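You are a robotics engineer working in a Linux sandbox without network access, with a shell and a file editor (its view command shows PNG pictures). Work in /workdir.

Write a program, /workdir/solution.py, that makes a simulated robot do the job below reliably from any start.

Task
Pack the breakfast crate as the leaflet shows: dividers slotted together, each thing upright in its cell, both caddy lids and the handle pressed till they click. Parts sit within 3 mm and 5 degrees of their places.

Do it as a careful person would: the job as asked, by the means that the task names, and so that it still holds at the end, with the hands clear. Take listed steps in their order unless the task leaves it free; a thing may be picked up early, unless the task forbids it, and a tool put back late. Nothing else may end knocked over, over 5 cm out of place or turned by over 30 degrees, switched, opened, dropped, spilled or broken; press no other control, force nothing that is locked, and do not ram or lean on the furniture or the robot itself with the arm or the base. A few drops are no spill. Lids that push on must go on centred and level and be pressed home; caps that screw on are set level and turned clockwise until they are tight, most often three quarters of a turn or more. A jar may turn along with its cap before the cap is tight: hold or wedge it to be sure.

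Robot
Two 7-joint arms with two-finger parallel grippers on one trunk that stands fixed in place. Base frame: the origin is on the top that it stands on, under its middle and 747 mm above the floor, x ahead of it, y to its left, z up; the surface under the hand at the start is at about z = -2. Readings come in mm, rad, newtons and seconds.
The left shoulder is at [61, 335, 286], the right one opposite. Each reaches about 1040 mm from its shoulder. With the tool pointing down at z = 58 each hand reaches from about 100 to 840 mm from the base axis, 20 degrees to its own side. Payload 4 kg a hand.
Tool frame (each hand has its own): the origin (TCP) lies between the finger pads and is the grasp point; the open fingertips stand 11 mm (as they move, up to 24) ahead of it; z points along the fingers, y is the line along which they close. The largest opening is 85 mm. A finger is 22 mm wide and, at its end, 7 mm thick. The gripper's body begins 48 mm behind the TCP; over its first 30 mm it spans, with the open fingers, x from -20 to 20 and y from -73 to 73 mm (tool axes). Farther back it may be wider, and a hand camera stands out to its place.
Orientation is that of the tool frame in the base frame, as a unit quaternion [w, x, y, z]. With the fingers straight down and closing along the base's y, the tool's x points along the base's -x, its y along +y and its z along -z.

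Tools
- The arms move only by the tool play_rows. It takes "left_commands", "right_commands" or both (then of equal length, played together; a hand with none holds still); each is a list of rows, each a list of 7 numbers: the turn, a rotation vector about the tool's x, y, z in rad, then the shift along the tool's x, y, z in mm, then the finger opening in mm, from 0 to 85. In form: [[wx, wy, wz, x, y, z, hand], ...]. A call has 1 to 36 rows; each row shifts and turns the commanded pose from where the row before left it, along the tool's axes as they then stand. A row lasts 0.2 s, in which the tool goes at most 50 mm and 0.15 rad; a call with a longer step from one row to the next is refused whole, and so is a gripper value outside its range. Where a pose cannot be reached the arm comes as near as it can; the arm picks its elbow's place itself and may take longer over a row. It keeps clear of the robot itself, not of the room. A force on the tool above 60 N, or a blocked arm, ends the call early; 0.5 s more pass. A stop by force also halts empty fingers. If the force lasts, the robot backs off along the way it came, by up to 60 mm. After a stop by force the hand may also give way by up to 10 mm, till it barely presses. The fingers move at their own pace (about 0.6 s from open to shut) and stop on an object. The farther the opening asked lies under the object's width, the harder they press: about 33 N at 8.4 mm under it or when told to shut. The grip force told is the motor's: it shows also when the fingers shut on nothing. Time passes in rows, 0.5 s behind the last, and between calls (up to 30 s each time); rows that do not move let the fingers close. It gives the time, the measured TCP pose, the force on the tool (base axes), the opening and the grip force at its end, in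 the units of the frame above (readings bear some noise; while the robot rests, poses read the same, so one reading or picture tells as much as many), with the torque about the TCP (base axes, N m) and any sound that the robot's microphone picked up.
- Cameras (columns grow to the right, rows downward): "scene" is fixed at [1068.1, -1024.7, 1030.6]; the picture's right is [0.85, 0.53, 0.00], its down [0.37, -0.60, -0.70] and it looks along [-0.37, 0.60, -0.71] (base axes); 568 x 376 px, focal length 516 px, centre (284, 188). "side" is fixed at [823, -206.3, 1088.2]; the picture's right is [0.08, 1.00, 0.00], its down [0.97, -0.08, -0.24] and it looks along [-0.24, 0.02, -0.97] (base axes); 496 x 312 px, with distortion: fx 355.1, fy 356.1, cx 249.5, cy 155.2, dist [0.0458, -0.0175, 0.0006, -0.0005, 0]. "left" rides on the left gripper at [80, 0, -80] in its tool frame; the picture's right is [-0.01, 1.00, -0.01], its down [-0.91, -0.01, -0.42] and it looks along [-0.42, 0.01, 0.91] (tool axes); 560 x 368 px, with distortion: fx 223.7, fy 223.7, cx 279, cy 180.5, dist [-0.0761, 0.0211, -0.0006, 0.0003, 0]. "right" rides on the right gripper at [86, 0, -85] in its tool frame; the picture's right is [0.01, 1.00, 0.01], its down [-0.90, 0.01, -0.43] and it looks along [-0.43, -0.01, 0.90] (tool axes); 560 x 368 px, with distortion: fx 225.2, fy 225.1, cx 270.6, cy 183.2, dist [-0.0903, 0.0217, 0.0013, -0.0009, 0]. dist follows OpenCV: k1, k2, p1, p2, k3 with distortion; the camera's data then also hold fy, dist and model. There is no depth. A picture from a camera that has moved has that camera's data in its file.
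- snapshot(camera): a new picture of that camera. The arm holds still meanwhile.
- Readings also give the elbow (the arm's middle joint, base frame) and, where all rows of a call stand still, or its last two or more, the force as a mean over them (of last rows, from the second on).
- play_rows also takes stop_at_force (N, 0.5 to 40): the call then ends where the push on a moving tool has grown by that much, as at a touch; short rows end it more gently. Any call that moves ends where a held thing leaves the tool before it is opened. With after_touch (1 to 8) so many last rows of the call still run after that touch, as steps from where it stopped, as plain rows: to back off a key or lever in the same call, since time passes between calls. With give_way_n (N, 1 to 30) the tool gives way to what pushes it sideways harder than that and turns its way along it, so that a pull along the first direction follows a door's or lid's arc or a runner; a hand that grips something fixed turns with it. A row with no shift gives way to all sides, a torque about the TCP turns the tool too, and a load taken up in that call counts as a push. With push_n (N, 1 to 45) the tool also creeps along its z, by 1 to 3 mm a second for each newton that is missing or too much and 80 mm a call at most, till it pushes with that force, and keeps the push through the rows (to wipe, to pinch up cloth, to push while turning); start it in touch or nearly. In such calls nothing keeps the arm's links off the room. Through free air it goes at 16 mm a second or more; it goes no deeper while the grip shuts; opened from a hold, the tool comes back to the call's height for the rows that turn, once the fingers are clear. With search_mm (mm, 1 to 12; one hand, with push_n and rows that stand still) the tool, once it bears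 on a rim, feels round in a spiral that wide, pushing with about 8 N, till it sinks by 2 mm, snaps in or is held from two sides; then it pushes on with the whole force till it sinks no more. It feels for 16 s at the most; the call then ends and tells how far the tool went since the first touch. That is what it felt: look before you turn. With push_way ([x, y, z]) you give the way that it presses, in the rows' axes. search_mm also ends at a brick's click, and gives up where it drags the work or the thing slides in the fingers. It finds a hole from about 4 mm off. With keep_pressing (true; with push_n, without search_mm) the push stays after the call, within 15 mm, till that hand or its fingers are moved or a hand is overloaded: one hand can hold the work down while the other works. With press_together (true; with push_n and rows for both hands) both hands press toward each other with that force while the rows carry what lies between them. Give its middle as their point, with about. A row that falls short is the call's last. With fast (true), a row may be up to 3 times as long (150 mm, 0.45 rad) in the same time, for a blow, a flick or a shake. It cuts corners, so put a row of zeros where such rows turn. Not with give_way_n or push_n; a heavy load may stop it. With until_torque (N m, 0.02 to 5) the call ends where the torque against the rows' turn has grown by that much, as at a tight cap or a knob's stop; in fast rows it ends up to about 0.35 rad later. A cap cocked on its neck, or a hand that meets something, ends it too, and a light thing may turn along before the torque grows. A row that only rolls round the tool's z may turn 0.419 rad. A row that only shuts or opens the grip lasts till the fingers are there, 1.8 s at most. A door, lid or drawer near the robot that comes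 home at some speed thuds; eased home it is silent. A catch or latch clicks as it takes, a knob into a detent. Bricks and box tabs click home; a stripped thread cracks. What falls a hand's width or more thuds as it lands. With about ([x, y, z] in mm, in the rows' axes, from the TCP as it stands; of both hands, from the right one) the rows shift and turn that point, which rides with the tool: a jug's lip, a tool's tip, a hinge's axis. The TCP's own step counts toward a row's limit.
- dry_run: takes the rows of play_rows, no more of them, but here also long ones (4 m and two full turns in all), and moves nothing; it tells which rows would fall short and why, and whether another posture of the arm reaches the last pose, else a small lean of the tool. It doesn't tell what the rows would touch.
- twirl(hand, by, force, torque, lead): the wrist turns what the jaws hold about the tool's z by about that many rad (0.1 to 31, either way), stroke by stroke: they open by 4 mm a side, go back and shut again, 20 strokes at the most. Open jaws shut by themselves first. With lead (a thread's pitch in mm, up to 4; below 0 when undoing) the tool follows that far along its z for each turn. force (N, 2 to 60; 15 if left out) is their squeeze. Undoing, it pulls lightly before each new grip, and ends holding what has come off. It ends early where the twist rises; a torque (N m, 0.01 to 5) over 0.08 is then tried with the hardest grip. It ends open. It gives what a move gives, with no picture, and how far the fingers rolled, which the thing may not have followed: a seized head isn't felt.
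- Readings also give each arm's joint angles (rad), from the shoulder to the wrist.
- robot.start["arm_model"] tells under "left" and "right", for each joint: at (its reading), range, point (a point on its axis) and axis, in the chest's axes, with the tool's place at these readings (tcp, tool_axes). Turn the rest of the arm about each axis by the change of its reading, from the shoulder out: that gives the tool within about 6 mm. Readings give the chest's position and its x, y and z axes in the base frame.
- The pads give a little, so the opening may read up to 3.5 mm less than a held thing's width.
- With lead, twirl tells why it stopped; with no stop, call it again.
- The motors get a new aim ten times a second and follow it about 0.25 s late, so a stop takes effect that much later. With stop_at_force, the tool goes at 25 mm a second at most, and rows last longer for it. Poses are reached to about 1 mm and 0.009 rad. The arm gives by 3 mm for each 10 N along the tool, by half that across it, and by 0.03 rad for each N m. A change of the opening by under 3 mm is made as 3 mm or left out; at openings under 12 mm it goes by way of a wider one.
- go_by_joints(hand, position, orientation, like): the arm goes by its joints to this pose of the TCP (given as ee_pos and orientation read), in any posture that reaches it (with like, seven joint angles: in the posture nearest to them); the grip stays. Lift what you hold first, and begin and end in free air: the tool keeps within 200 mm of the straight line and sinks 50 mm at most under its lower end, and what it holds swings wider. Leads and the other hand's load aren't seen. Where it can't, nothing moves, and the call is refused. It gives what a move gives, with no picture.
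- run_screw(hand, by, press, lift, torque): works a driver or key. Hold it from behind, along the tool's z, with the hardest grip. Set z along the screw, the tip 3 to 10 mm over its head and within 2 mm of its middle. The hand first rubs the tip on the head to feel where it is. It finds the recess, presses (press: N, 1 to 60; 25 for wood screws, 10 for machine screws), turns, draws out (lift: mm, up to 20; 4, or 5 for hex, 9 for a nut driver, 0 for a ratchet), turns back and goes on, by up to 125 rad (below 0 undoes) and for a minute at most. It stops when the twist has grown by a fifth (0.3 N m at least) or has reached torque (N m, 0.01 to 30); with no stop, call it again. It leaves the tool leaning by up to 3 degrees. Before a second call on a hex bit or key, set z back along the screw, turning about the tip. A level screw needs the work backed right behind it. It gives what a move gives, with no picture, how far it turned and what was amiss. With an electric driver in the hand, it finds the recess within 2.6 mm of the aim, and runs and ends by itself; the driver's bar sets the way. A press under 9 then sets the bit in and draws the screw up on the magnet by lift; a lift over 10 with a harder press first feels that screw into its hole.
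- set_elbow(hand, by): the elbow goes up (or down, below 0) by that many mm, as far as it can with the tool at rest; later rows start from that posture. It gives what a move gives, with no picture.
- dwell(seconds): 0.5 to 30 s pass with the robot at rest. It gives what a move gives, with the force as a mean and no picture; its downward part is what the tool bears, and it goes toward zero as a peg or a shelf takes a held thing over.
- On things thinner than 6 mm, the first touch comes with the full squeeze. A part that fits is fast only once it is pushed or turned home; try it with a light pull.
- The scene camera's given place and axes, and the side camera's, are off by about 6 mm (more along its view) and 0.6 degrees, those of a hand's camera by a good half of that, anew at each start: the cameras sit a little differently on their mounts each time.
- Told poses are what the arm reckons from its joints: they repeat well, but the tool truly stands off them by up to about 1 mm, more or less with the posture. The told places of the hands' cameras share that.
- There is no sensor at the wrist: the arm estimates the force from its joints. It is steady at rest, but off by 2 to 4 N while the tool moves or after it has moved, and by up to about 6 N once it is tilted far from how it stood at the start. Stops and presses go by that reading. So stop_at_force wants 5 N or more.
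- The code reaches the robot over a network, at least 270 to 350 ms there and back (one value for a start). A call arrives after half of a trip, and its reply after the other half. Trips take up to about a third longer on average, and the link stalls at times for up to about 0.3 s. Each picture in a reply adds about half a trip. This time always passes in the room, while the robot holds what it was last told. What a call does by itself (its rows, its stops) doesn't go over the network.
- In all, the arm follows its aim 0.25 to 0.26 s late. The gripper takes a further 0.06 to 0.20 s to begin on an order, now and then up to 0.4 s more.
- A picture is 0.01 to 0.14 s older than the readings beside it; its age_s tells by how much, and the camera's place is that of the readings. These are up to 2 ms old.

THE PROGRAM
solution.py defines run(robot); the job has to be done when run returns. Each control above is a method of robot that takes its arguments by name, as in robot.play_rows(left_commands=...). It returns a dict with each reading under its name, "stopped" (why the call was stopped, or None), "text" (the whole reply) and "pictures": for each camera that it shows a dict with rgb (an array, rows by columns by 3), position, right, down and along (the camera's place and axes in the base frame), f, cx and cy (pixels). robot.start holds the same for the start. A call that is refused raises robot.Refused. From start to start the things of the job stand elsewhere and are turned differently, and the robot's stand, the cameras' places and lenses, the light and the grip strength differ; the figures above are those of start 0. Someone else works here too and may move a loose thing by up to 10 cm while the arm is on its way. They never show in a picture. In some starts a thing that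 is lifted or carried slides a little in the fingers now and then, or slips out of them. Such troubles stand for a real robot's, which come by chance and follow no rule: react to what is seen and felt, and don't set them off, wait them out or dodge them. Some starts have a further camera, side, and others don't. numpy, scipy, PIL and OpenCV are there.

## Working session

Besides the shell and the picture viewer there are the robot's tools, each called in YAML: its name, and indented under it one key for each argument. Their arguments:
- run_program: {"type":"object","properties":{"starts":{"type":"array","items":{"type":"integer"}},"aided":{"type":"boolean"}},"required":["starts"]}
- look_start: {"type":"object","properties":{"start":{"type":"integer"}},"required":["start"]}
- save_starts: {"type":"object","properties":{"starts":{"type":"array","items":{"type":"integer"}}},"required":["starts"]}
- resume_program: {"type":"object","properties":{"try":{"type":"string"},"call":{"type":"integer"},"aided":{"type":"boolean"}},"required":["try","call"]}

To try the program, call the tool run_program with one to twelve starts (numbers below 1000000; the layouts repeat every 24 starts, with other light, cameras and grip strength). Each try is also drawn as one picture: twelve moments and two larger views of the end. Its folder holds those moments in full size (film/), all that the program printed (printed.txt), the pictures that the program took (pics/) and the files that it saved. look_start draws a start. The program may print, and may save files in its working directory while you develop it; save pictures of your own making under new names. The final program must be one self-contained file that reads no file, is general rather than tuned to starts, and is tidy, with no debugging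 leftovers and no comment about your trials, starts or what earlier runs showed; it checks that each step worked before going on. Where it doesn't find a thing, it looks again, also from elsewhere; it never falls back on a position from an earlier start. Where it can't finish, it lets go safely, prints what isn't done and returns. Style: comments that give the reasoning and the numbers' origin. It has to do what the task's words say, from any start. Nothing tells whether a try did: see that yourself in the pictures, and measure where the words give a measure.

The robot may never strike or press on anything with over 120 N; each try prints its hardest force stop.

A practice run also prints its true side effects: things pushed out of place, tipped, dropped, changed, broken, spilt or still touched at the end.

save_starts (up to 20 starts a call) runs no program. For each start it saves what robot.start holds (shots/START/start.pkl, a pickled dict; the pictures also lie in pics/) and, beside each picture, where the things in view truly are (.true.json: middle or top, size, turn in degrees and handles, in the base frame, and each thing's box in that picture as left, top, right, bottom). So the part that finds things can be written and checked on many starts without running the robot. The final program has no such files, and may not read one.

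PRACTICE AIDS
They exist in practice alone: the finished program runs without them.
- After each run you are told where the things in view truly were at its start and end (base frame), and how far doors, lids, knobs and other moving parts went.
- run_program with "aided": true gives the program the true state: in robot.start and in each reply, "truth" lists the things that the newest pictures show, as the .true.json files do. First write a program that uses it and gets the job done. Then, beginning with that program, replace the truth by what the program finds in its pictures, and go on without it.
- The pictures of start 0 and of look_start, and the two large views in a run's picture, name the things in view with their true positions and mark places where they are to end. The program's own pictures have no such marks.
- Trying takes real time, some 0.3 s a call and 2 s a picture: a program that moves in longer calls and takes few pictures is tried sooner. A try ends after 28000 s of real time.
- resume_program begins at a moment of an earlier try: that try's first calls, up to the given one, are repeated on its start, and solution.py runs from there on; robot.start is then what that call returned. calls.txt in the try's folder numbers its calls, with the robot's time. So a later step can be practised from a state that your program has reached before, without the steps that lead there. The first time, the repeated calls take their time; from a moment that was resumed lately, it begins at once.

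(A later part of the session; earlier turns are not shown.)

View /workdir/v/a.png

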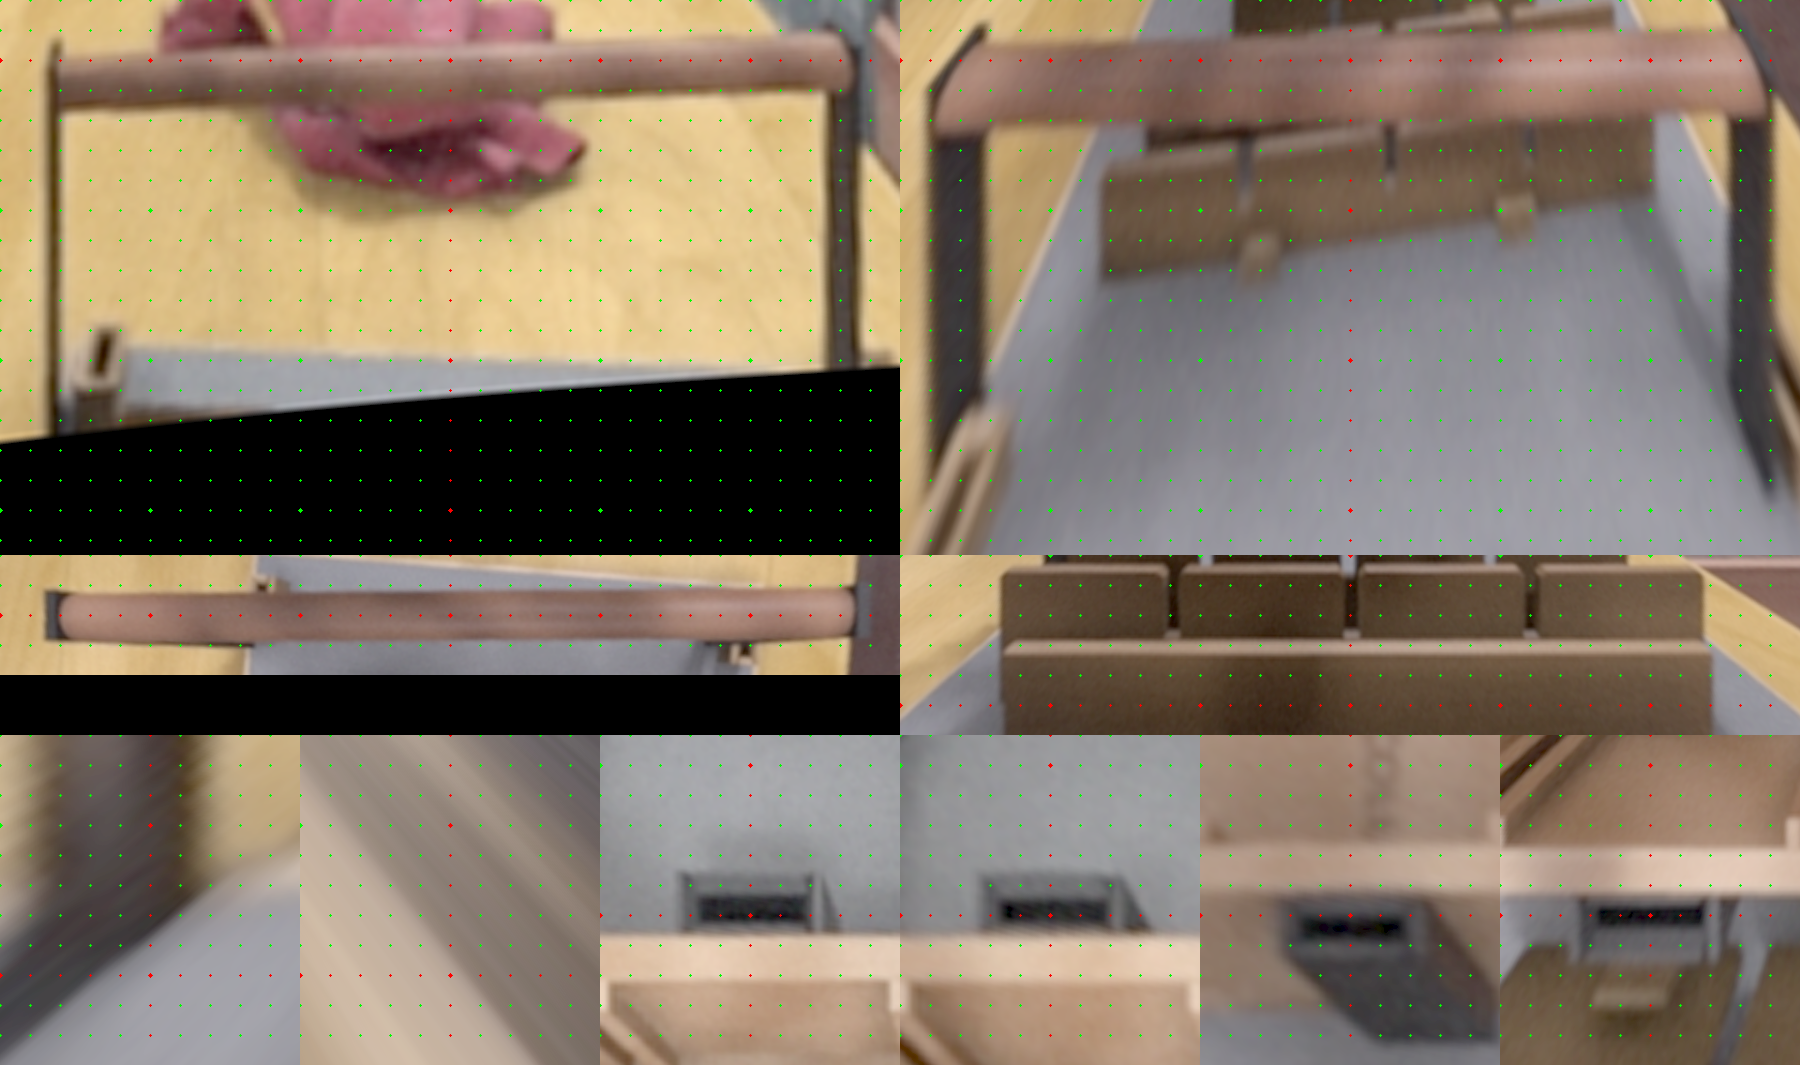

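```bash
cd /workdir && ls -la . src dev runs && wc -l src/*.py dev/*.py && cat src/a_geom.py src/b_hand.py
```

```text
.:
total 76
drwxr-xr-x  9 agent agent  4096 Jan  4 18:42 .
drwxr-xr-x 22 root  root   4096 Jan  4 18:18 ..
drwxr-xr-x  2 agent agent  4096 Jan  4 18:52 dev
-rw-r--r--  1 agent agent   736 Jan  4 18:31 mont.py
drwxr-xr-x  2 agent agent  4096 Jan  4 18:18 pics
drwxr-xr-x 12 agent agent  4096 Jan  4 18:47 runs
drwxr-xr-x 34 agent agent  4096 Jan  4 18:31 shots
-rw-r--r--  1 agent agent 31632 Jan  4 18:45 solution.py
drwxr-xr-x  2 agent agent  4096 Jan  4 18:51 src
drwxr-xr-x  3 agent agent  4096 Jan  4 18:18 start0
-rw-r--r--  1 agent agent   916 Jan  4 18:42 tr.py
drwxr-xr-x  2 agent agent  4096 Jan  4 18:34 v

dev:
total 56
drwxr-xr-x 2 agent agent 4096 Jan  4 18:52 .
drwxr-xr-x 9 agent agent 4096 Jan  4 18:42 ..
-rw-r--r-- 1 agent agent 3098 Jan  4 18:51 L.py
-rw-r--r-- 1 agent agent 1131 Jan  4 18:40 cam0.py
-rw-r--r-- 1 agent agent 1605 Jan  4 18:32 lib0.py
-rw-r--r-- 1 agent agent  643 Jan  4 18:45 rec.py
-rw-r--r-- 1 agent agent  273 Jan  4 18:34 show.py
-rw-r--r-- 1 agent agent 1938 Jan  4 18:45 survey_run.py
-rw-r--r-- 1 agent agent 1322 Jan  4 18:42 t1.py
-rw-r--r-- 1 agent agent  567 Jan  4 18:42 t2.py
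-rw-r--r-- 1 agent agent  847 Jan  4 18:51 t3.py
-rw-r--r-- 1 agent agent 1286 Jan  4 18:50 t4.py
-rw-r--r-- 1 agent agent 1270 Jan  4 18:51 t5.py
-rw-r--r-- 1 agent agent 1865 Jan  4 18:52 t6.py

runs:
total 48
drwxr-xr-x 12 agent agent 4096 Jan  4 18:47 .
drwxr-xr-x  9 agent agent 4096 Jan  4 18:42 ..
drwxr-xr-x  4 agent agent 4096 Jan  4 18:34 003_start0
drwxr-xr-x  4 agent agent 4096 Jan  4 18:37 004_start0
drwxr-xr-x  4 agent agent 4096 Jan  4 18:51 005_start0
drwxr-xr-x  4 agent agent 4096 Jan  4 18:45 005_start12
drwxr-xr-x  4 agent agent 4096 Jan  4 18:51 006_start10
drwxr-xr-x  4 agent agent 4096 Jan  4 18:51 006_start12
drwxr-xr-x  4 agent agent 4096 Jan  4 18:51 006_start13
drwxr-xr-x  4 agent agent 4096 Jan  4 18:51 006_start15
drwxr-xr-x  4 agent agent 4096 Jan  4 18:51 006_start19
drwxr-xr-x  4 agent agent 4096 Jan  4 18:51 006_start7

src:
total 52
drwxr-xr-x 2 agent agent  4096 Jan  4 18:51 .
drwxr-xr-x 9 agent agent  4096 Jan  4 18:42 ..
-rw-r--r-- 1 agent agent  5724 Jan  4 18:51 a_geom.py
-rw-r--r-- 1 agent agent  2879 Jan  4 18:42 b_hand.py
-rw-r--r-- 1 agent agent 12750 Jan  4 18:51 c_view.py
-rw-r--r-- 1 agent agent  2683 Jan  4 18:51 d_shapes.py
-rw-r--r-- 1 agent agent  3355 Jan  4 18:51 e_find.py
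-rw-r--r-- 1 agent agent  5345 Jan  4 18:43 g_arm.py
  177 src/a_geom.py
   55 src/b_hand.py
  245 src/c_view.py
   69 src/d_shapes.py
   71 src/e_find.py
  125 src/g_arm.py
   54 dev/L.py
   18 dev/cam0.py
   32 dev/lib0.py
   17 dev/rec.py
    6 dev/show.py
   28 dev/survey_run.py
   24 dev/t1.py
   10 dev/t2.py
   10 dev/t3.py
   25 dev/t4.py
   23 dev/t5.py
   22 dev/t6.py
 1011 total
import copy
import functools
import itertools

import cv2
import numpy as np
from scipy import ndimage
from scipy.spatial.transform import Rotation

# ----------------------------------------------------------------------------------------------
# Geometry. Lengths are in mm, angles in rad, everything in the robot's base frame unless said.
# ----------------------------------------------------------------------------------------------

DEG = np.pi / 180
EX, EY, UP = np.eye(3)


def vec(*values):
    return np.array(values, float)


def norm(v):
    return np.sqrt((np.asarray(v) ** 2).sum(-1))


def unit(v):
    return v / (norm(v)[..., None] + 1e-12)


def cross(a, b):
    return a[..., [1, 2, 0]] * b[..., [2, 0, 1]] - a[..., [2, 0, 1]] * b[..., [1, 2, 0]]


def rot(rotvec):
    return cv2.Rodrigues(np.asarray(rotvec, float))[0]


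def rotvec(R):
    return Rotation.from_matrix(R).as_rotvec()


def wrap(angle):
    return (angle + np.pi) % (2 * np.pi) - np.pi


def heading(v):
    return np.arctan2(v[1], v[0])


def level(angle):
    return vec(np.cos(angle), np.sin(angle), 0)


def angle_between(a, b):
    return np.arctan2(norm(cross(a, b)), a @ b)


def turn_onto(a, b):
    """The smallest rotation that takes the direction a onto b."""
    axis = cross(a, b)
    if norm(axis) < 1e-9:
        axis = cross(a, EX if abs(a[0]) < 0.9 else EY)
    return rot(unit(axis) * angle_between(a, b))


class Pose:
    """A rigid placement: axes R (as columns) and origin p."""

    def __init__(self, R=np.eye(3), p=(0, 0, 0)):
        self.R, self.p = R, np.array(p, float)

    def __call__(self, points):
        return np.asarray(points, float) @ self.R.T + self.p

    def __mul__(self, other):
        return Pose(self.R @ other.R, self(other.p))

    def inverse(self):
        return Pose(self.R.T, -self.p @ self.R)

    def local(self, points):
        return (points - self.p) @ self.R

    def shifted(self, by):
        return Pose(self.R, self.p + by)

    def turned(self, R, about):
        return Pose(R @ self.R, about + R @ (self.p - about))

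    def toward(self, other, share):
        return Pose(self.R @ rot(share * rotvec(self.R.T @ other.R)), self.p + share * (other.p - self.p))

    def gap(self, other):
        """Distance and angle to another pose."""
        return norm(other.p - self.p), np.arccos(np.clip((np.sum(self.R * other.R) - 1) / 2, -1, 1))

    @property
    def x(self):
        return self.R[:, 0]

    @property
    def y(self):
        return self.R[:, 1]

    @property
    def z(self):
        return self.R[:, 2]


class Solids:
    """A set of boxes and cylinders; it tells distances and what is hidden behind it."""

    def __init__(self, centre, axes, half, is_round):
        self.centre, self.axes, self.half, self.is_round = centre, axes, half, is_round

    @staticmethod
    def box(x, y, z):
        spans = np.array([x, y, z], float)
        return Solids(spans.mean(1)[None], np.eye(3)[None], np.ptp(spans, axis=1)[None] / 2, np.array([False]))

    @staticmethod
    def rod(a, b, radius):
        a, b = np.asarray(a, float), np.asarray(b, float)
        return Solids((a + b)[None] / 2, turn_onto(UP, unit(b - a))[None],
                      vec(radius, radius, norm(b - a) / 2)[None], np.array([True]))

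    @staticmethod
    def join(sets):
        sets = list(sets) or [Solids.box((0, 1), (0, 1), (-9000, -8999))]
        return Solids(*(np.concatenate([getattr(s, key) for s in sets])
                        for key in ("centre", "axes", "half", "is_round")))

    def placed(self, pose, scale=1.0):
        return Solids(pose(self.centre * scale), pose.R @ self.axes, self.half * scale, self.is_round)

    def only(self, keep):
        return Solids(self.centre[keep], self.axes[keep], self.half[keep], self.is_round[keep])

    def _local(self, points):
        """The points in each solid's axes: three arrays, solids by points."""
        rows = self.axes.transpose(2, 0, 1)
        return (rows @ points.T - (rows * self.centre).sum(-1)[..., None]).astype(np.float32)

    def distances(self, points):
        """Signed distances, solids by points."""
        x, y, z = np.abs(self._local(points))
        half = self.half.astype(np.float32)
        r = self.is_round
        x[r], y[r] = np.hypot(x[r], y[r]), -1e4
        x, y, z = x - half[:, :1], y - half[:, 1:2], z - half[:, 2:]
        outside = np.sqrt(np.maximum(x, 0) ** 2 + np.maximum(y, 0) ** 2 + np.maximum(z, 0) ** 2)
        return outside + np.minimum(np.maximum(np.maximum(x, y), z), 0)

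    def distance(self, points):
        return self.distances(np.atleast_2d(points)).min(0, initial=1e4)

    def near(self, points, reach):
        return self.only(self.distances(np.atleast_2d(points)).min(1) < reach)

    def hides(self, points, eye, grow=0.0):
        """For each point: does its line of sight from the eye cross a solid (grown by so much)?"""
        if not len(points) or not len(self.half):
            return np.zeros(len(points), bool)
        start = self._local(points)
        way = self._local(eye[None]) - start
        way[np.abs(way) < 1e-6] = 1e-6
        half = np.maximum(self.half + grow, 0.01).T[..., None].astype(np.float32)
        middle, spread = -start / way, half / np.abs(way)
        r = self.is_round
        run = way[0, r] ** 2 + way[1, r] ** 2
        nearest = -(start[0, r] * way[0, r] + start[1, r] * way[1, r]) / run
        inside = half[0, r] ** 2 - (start[0, r] * way[1, r] - start[1, r] * way[0, r]) ** 2 / run
        middle[:2, r] = nearest
        spread[:2, r] = np.sign(inside) * np.sqrt(np.abs(inside) / run)
        return (np.maximum((middle - spread).max(0), 0) < np.minimum((middle + spread).min(0), 1)).any(0)


# ----------------------------------------------------------------------------------------------
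# The hand's shape, in the tool frame. Finger and palm are from the robot's description; linkage,
# camera and wrist were measured in pictures that one hand took of the other.
# ----------------------------------------------------------------------------------------------

def tip_reach(opening):
    """How far the fingertips stand ahead of the TCP: they swing on 57.5 mm links, 11 (open) to 24 mm."""
    return np.sqrt(57.5 ** 2 - (opening / 2 - 5.5) ** 2) - 33


def hand_solids(opening):
    w, tip = opening / 2, tip_reach(opening)
    parts = [Solids.box((-20, 20), (-22, 22), (-75, -48)),
             Solids.box((-22, 22), (-44, 44), (-102, -68)),
             Solids.rod((0, 0, -100), (0, 0, -200), 39),
             Solids.box((37, 72), (-5, 5), (-127, -100)),
             Solids.box((66, 107), (-15, 15), (-119, -80)),
             Solids.box((30, 84), (-47, 47), (-174, -136))]
    for side in (-1, 1):
        parts += [Solids.box((-11, 11), (side * w, side * (w + 7.5)), (tip - 38, tip)),
                  Solids.box((-8, 8), (side * w, side * (w + 12.5)), (tip - 40, tip - 6)),
                  Solids.box((-14, 14), (side * (w + 2), side * (w + 17)), (tip - 52, tip - 37)),
                  Solids.box((-14, 14), (side * (w + 2), side * (w + 31)), (tip - 58, tip - 43))]
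        for width, (y0, z0), (y1, z1) in ((19.5, (13, -77), (w + 7.5, tip - 45)),
                                          (14, (57 + w / 8, -62 - w * 0.6), (w + 25.5, tip - 51))):
            a, b = vec(0, side * y0, z0), vec(0, side * y1, z1)
            link = Solids.box((-width, width), (-6, 6), (-5, norm(b - a) + 4))
            parts.append(link.placed(Pose(turn_onto(UP, unit(b - a)), a)))
    return Solids.join(parts)


# The arm as shoulder, elbow and wrist; lengths and joint ranges are those of the robot's arm model.
SHOULDER = {"left": vec(61, 335, 286), "right": vec(61, -335, 286)}
UPPER_ARM, FOREARM, WRIST_TO_TCP = 421, 314, 310
HANDS = tuple(SHOULDER)


def tool_pose(readings, hand):
    w, x, y, z = readings[hand + "_orientation"]
    return Pose(Rotation.from_quat([x, y, z, w]).as_matrix(), readings[hand + "_ee_pos"])


def arm_solids(readings, hand):
    tool, elbow = tool_pose(readings, hand), vec(*readings[hand + "_elbow"])
    shoulder, wrist = SHOULDER[hand], tool((0, 0, -WRIST_TO_TCP))
    return Solids.join([hand_solids(np.clip(readings[hand + "_gripper_width"], 0, 85)).placed(tool),
                        Solids.rod(tool((0, 0, -200)), tool((0, 0, -WRIST_TO_TCP - 45)), 55),
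                        Solids.rod(wrist, elbow, 55), Solids.rod(elbow, shoulder, 60),
                        Solids.rod(shoulder * (1, 1, 0), shoulder + 50 * UP, 55)])


def robot_solids(readings):
    return Solids.join(arm_solids(readings, hand) for hand in HANDS)
```

```bash
cd /workdir && cat src/c_view.py src/d_shapes.py
```

```text
# ----------------------------------------------------------------------------------------------
# Pictures, and the fitting of a known shape to the edges in them
# ----------------------------------------------------------------------------------------------

CLEAR_EDGE = 0.05       # a slope of the tones (per pixel) that is surely an edge: five times the grain


def tones_of(rgb):
    """Brightness and two colour differences, on a log scale so that shade changes them little."""
    # The offset of 25 grey levels keeps the grain of dark parts small. Colour counts about twice as
    # much as brightness, since shadows and wood grain have next to none.
    mix = np.array([[1 / 3, 1 / 3, 1 / 3], [1.2, -1.2, 0], [0.5, 0.5, -1.0]], np.float32)
    return np.log(np.asarray(rgb, np.float32) + 25) @ mix.T


def orientations(tones):
    """Edges as strength (0 to 1) times cosine and sine of twice their normal's angle from the first axis."""
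    gx, gy = np.gradient(tones, axis=(0, 1))
    field = np.stack([(gx * gx - gy * gy).sum(-1), 2 * (gx * gy).sum(-1)], -1)
    return field / (norm(field)[..., None] + CLEAR_EDGE ** 2)


class Mount:
    """How a camera truly sits against its told place: a small pose in the camera's own axes."""

    def __init__(self):
        self.error = Pose()


class View:
    """One picture with its camera. `cover` holds those parts of the robot that may be in the way."""

    def __init__(self, picture, mount, cover):
        self.mount = mount
        self.told = Pose(np.array([picture["right"], picture["down"], picture["along"]], float).T,
                         picture["position"])
        self.cover = cover.only(cover.distances(self.told.p[None])[:, 0] > 25)      # but for its own housing
        self.focal = vec(picture["f"], picture.get("fy", picture["f"]))
        self.centre = vec(picture["cx"], picture["cy"]) - 0.5
        self.lens = np.array(picture.get("dist", np.zeros(5)), float)
        self.rgb = np.asarray(picture["rgb"], np.uint8)
        self.size = vec(*self.rgb.shape[1::-1])

    @property
    def pose(self):
        return self.told * self.mount.error

    def smooth(self):
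        return cv2.GaussianBlur(self.rgb.astype(np.float32), (0, 0), 0.6)

    def field(self):
        return orientations(tones_of(self.smooth))

    def open(self):
        """1 where a pixel shows the room, 0 where it shows the robot."""
        width, height = self.size.astype(int)
        pixels = np.stack(np.meshgrid(np.arange(3.5, width, 8), np.arange(3.5, height, 8)), -1)
        far = self.pose.p + 2500 * self.rays(pixels.reshape(-1, 2))
        free = ~self.cover.hides(far, self.pose.p, 3).reshape(pixels.shape[:2])
        return cv2.resize(free.astype(np.uint8), (width, height), interpolation=cv2.INTER_NEAREST)

    def rays(self, pixels):
        matrix = np.array([[self.focal[0], 0, self.centre[0]], [0, self.focal[1], self.centre[1]], [0, 0, 1]])
        flat = cv2.undistortPoints(np.array(pixels, float)[:, None], matrix, self.lens)[:, 0]
        return unit(np.column_stack([flat, np.ones(len(flat))])) @ self.pose.R.T

    def project(self, points):
        """Pixels of the points, and whether they lie in the picture."""
        q = self.pose.local(points)
        depth = np.maximum(q[..., 2], 1)
        x, y = q[..., 0] / depth, q[..., 1] / depth
        k1, k2, p1, p2, k3 = self.lens
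        r = np.minimum(x * x + y * y, 4)
        radial = 1 + r * (k1 + r * (k2 + r * k3)) + 2 * (p1 * y + p2 * x)
        u = (x * radial + p2 * r) * self.focal[0] + self.centre[0]
        v = (y * radial + p1 * r) * self.focal[1] + self.centre[1]
        inside = (depth > 15) & (r < 4) & (u > 3) & (u < self.size[0] - 4) & (v > 3) & (v < self.size[1] - 4)
        return np.stack([u, v], -1), inside

    def sees(self, points, others=None):
        seen = self.project(points)[1]
        seen[seen] = ~self.cover.hides(points[seen], self.pose.p, 2.5)
        if others is not None:
            seen[seen] = ~others.hides(points[seen], self.pose.p, -0.5)
        return seen

    def sample(self, pixels, image=None):
        return cv2.remap(self.smooth if image is None else image, pixels.astype(np.float32), None,
                         cv2.INTER_LINEAR, borderMode=cv2.BORDER_REPLICATE)


class Edges:
    """The edges that one view shows within `reach` mm of the outline of a body."""

    def __init__(self, body, view, others, reach):
        points, tangents, lighter = body.outline(view.pose.p)
        seen = view.sees(points, others)
        self.view, self.points, self.count = view, points[seen], int(seen.sum())
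        if not self.count:
            return
        nearby = view.project(self.points[:, None] + 0.1 * np.eye(4, 3))[0]
        self.pixels, flow = nearby[:, 3], (nearby[:, :3] - nearby[:, 3:]) / 0.1
        along = unit((flow * tangents[seen, :, None]).sum(1))
        across = along[:, ::-1] * (1, -1)
        self.gain = (flow * across[:, None]).sum(-1)       # pixels across the edge for each mm moved
        limit = np.clip(reach * norm(self.gain), 2, 24)[:, None]
        steps = np.arange(-np.ceil(limit.max()) - 1.5, np.ceil(limit.max()) + 1.6, 0.5)
        line = self.pixels[:, None] + steps[:, None] * across[:, None]
        before, on, after = (view.sample(line + k * along[:, None]) for k in (-1.2, 0, 1.2))
        profile = (before + on + after) / 3
        # An edge lies where the plain grey levels are steepest; the log scale would pull it to the dark side.
        slope = norm(profile[:, 2:] - profile[:, :-2])
        left, mid, right = slope[:, :-2], slope[:, 1:-1], slope[:, 2:]
        offset = steps[2:-2] + 0.25 * (right - left) / np.maximum(2 * mid - left - right, 1e-6)
        peak = (mid >= left) & (mid > right) & (np.abs(offset) <= limit)
        # What changes along the outline as well is texture or another thing's edge, not this one's.
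        tones = tones_of(profile)
        rise = tones[:, 3:-1] - tones[:, 1:-3]
        drift = norm(tones_of(after) - tones_of(before))[:, 2:-2] / 2.4
        contrast = np.where(peak, np.maximum(norm(rise) - 1.5 * drift, 0), 0)
        strength = contrast ** 2 / (contrast ** 2 + (CLEAR_EDGE / 2) ** 2)
        strength[rise[..., 0] * (self.gain * lighter[seen]).sum(1)[:, None] < 0] *= 0.2
        best = (strength * contrast ** 0.3 * (1 - 0.6 * np.minimum((offset / limit) ** 2, 1))).argmax(1)
        rows = np.arange(self.count)
        self.strength = strength[rows, best]
        self.offset = np.where(self.strength > 0, offset[rows, best], 0)


def robust_step(design, offsets, strength, prior_design, prior_offsets, width):
    """Least squares in which offsets far beyond `width` pixels lose their say."""
    step = np.zeros(design.shape[1])
    for spread in (3 * width, 2 * width, width, width, width):
        weight = strength / (1 + ((offsets - design @ step) / spread) ** 2) ** 2
        step = np.linalg.solve((design.T * weight) @ design + prior_design.T @ prior_design,
                               (design.T * weight) @ offsets + prior_design.T @ prior_offsets)
    return step


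def fit(body, views, others=None, reaches=(6, 3, 1.5), free="xyzRPY"):
    """Moves a body onto its edges. `free`: shifts x y z, turns R P Y about these axes, s for size."""
    columns = ["xyzRPYs".index(letter) for letter in free]
    damping = np.diag(vec(0.3, 0.3, 0.3, 12, 12, 12, 60)[columns])
    for reach in reaches:
        found = [e for e in (Edges(body, view, others, reach) for view in views) if e.count]
        if not found:
            break
        views = [e.view for e in found]
        points, gain, offset, strength = (np.concatenate([getattr(e, key) for e in found])
                                          for key in ("points", "gain", "offset", "strength"))
        middle = body.middle
        design = np.column_stack([gain, cross(points - middle, gain), (gain * (points - body.pose.p)).sum(1)])
        step = np.zeros(7)
        step[columns] = robust_step(design[:, columns], offset, strength, damping, np.zeros(len(columns)),
                                    np.maximum(0.4 * reach * norm(gain), 0.9))
        body.pose = body.pose.turned(rot(step[3:6]), middle).shifted(step[:3])
        body.scale *= 1 + step[6]
    return body


def support(body, views, others=None, within=1.0):
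    """The share of a body's visible outline that lies on an edge, and how many points were visible."""
    hits = count = 0
    for view in views:
        edges = Edges(body, view, others, 1.5 * within)
        if edges.count:
            width = np.maximum(within * norm(edges.gain), 1.0)
            hits += (edges.strength * np.exp(-0.5 * (edges.offset / width) ** 4)).sum()
            count += edges.count
    return hits / max(count, 1), count


def edge_votes(view, points, tangents):
    """For points (tries by outline points): how well an edge runs along the tangents there, -1 to 1."""
    pixels, inside = view.project(points)
    middle = points[len(points) // 2]
    du, dv = unit(view.project(middle + 0.1 * tangents)[0] - view.project(middle)[0]).T
    field = view.sample(pixels, view.field)
    return (field[..., 0] * (du * du - dv * dv) - field[..., 1] * (2 * du * dv)) * inside


def shift_search(body, views, reach, pitch, others=None):
    """Tries a body at all shifts within `reach` (x, y, z) and leaves it at the best."""
    shifts = pitch * np.array(list(itertools.product(*(range(-int(r / pitch), int(r / pitch) + 1) for r in reach))))
    score = -1e-6 * norm(shifts)
    for view in views:
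        points, tangents, _ = body.outline(view.pose.p)
        seen = np.flatnonzero(view.sees(points, others))[::1 + len(points) // 80]
        if len(seen):
            score += np.maximum(edge_votes(view, points[seen] + shifts[:, None], tangents[seen]), 0).sum(1)
    body.pose = body.pose.shifted(shifts[score.argmax()])
    return body


def finger_view(views, camera):
    """The mean of one hand's pictures, in its tool frame: the open fingers stay sharp, the room blurs.

    The camera's mount is shifted so that the pads lie where they are known to be.
    """
    last = views[-1]
    picture = dict(rgb=np.mean([view.rgb for view in views], 0), position=camera.p, right=camera.x, down=camera.y,
                   along=camera.z, f=last.focal[0], fy=last.focal[1], cx=last.centre[0] + 0.5,
                   cy=last.centre[1] + 0.5, dist=last.lens)
    view = View(picture, last.mount, Solids.join([]))
    pads = shift_search(Body("pads", PADS, Pose(), 1.0), [view], (13, 13, 13), 1.3)
    fit(pads, [view], reaches=(1.5, 1), free="xyz")
    view.mount.error = view.mount.error * Pose(p=-pads.pose.p @ camera.R)
    return view


def calibrate(crate, views, finger_views, reaches=(3, 2, 1.5, 1.5)):
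    """Fits the crate and the cameras' mounts together.

    The fingers tell where a camera sits. An error in its aim turns with the wrist while the crate
    stays, so pictures from several turns of the wrist tell that. The priors are the told 3.5 mm and
    0.35 degrees, taken three times as firmly because neighbouring edge points err together.
    """
    mounts = [view.mount for view in finger_views]
    pads = Body("pads", PADS, Pose(), 1.0)
    firmness = 3 / vec(3.5, 3.5, 3.5, *[0.35 * DEG] * 3)
    prior = np.diag(np.concatenate([vec(0.1, 0.1, 0.1, 5, 30)] + [firmness] * len(mounts)))
    for reach in reaches:
        found = [Edges(crate, view, None, reach) for view in views] + [Edges(pads, v, None, 1) for v in finger_views]
        found = [e for e in found if e.count]
        blocks = []
        for e in found:
            camera, arm = e.view.pose, e.points - crate.pose.p
            block = np.zeros((e.count, len(prior)))
            if e.view not in finger_views:
                block[:, :5] = np.column_stack([e.gain, cross(arm, e.gain)[:, 2], (e.gain * arm).sum(1)])
            first = 5 + 6 * mounts.index(e.view.mount)
            block[:, first:first + 3] = -e.gain @ camera.R
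            block[:, first + 3:first + 6] = -cross(e.points - camera.p, e.gain) @ camera.R
            blocks.append(block)
        now = np.concatenate([np.zeros(5)] + [np.r_[m.error.p, rotvec(m.error.R)] for m in mounts])
        step = robust_step(np.concatenate(blocks), np.concatenate([e.offset for e in found]),
                           np.concatenate([e.strength for e in found]), prior, -prior @ now, max(0.4 * reach, 0.9))
        crate.pose = crate.pose.turned(rot(step[3] * UP), crate.pose.p).shifted(step[:3])
        crate.scale *= 1 + step[4]
        for mount, change in zip(mounts, step[5:].reshape(-1, 6)):
            mount.error = mount.error * Pose(rot(change[3:]), change[:3])


class Body:
    def __init__(self, name, shape, pose, scale):
        self.name, self.shape, self.pose, self.scale = name, shape, pose, scale

    def at(self, pose):
        return Body(self.name, self.shape, pose, self.scale)

    def point(self, *local):
        return self.pose(vec(*local) * self.scale)

    @property
    def middle(self):
        return self.point(*self.shape.middle)

    @property
    def solids(self):
        return self.shape.solids.placed(self.pose, self.scale)

    def outline(self, eye):
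        eye = self.pose.local(eye) / self.scale
        points, tangents, lighter = self.shape.outline(eye)
        seen = ~self.shape.core.hides(points, eye, -0.3)
        return self.pose(points[seen] * self.scale), tangents[seen] @ self.pose.R.T, lighter[seen] @ self.pose.R.T


def dotted(lines, pitch):
    points, tangents, lighter = [], [], []
    for line in lines:
        a, b, side = np.array([*line, (0, 0, 0)][:3], float)
        count = max(int(round(norm(b - a) / pitch)), 1)
        points.append(a + (np.arange(count)[:, None] + 0.5) / count * (b - a))
        tangents.append(np.tile(unit(b - a), (count, 1)))
        lighter.append(np.tile(side, (count, 1)))
    return np.concatenate(points), np.concatenate(tangents), np.concatenate(lighter)


def rectangle(x, y, z):
    corners = [(-x, -y, z), (x, -y, z), (x, y, z), (-x, y, z)]
    return list(zip(corners, corners[1:] + corners[:1]))


class Blocks:
    def __init__(self, solids, lines, middle, pitch=5):
        self.solids = self.core = Solids.join(solids)
        self.edges, self.middle = dotted(lines, pitch), middle

    def outline(self, eye):
        return self.edges

def crate_shape(ix=88.6,iy=118.6,w=7.8,H=38):
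    ox,oy=ix+w,iy+w
    solids=[Solids.box((-ox,ox),(-oy,oy),(0,5))]
    lines=rectangle(ox,oy,0)
    for s in (-1,1):
        solids+=[Solids.box((s*ix,s*ox),(-oy,oy),(0,H)),Solids.box((-ox,ox),(s*iy,s*oy),(0,H))]
        lines+=[((s*ix,y-20,H),(s*ix,y+20,H),s*EX) for y in (-90,-30,30,90)]
        lines+=[((x-20,s*iy,H),(x+20,s*iy,H),s*EY) for x in (-60,0,60)]
        lines+=[((s*ox,-oy,H),(s*ox,oy,H),-s*EX*(s>0)),((-ox,s*oy,H),(ox,s*oy,H),-s*EY)]
    return Blocks(solids,lines,(0,0,H/2))
CRATE=crate_shape()
def pads_shape(opening=85.2):
    w, tip = opening / 2, tip_reach(opening)
    lines = []
    for side in (-1, 1):
        lines += [((-7, side * w, tip), (7, side * w, tip))]
        lines += [((x, side * y, tip - 4), (x, side * y, tip - 36)) for x, y in ((-11, w), (11, w + 1.0), (11, w + 6.6))]
        lines += [((11, side * (w + 2), tip - 37.5), (11, side * (w + 6), tip - 37.5))]
    return Blocks([], lines, (0, 0, 0), 1)
PADS=pads_shape()
```

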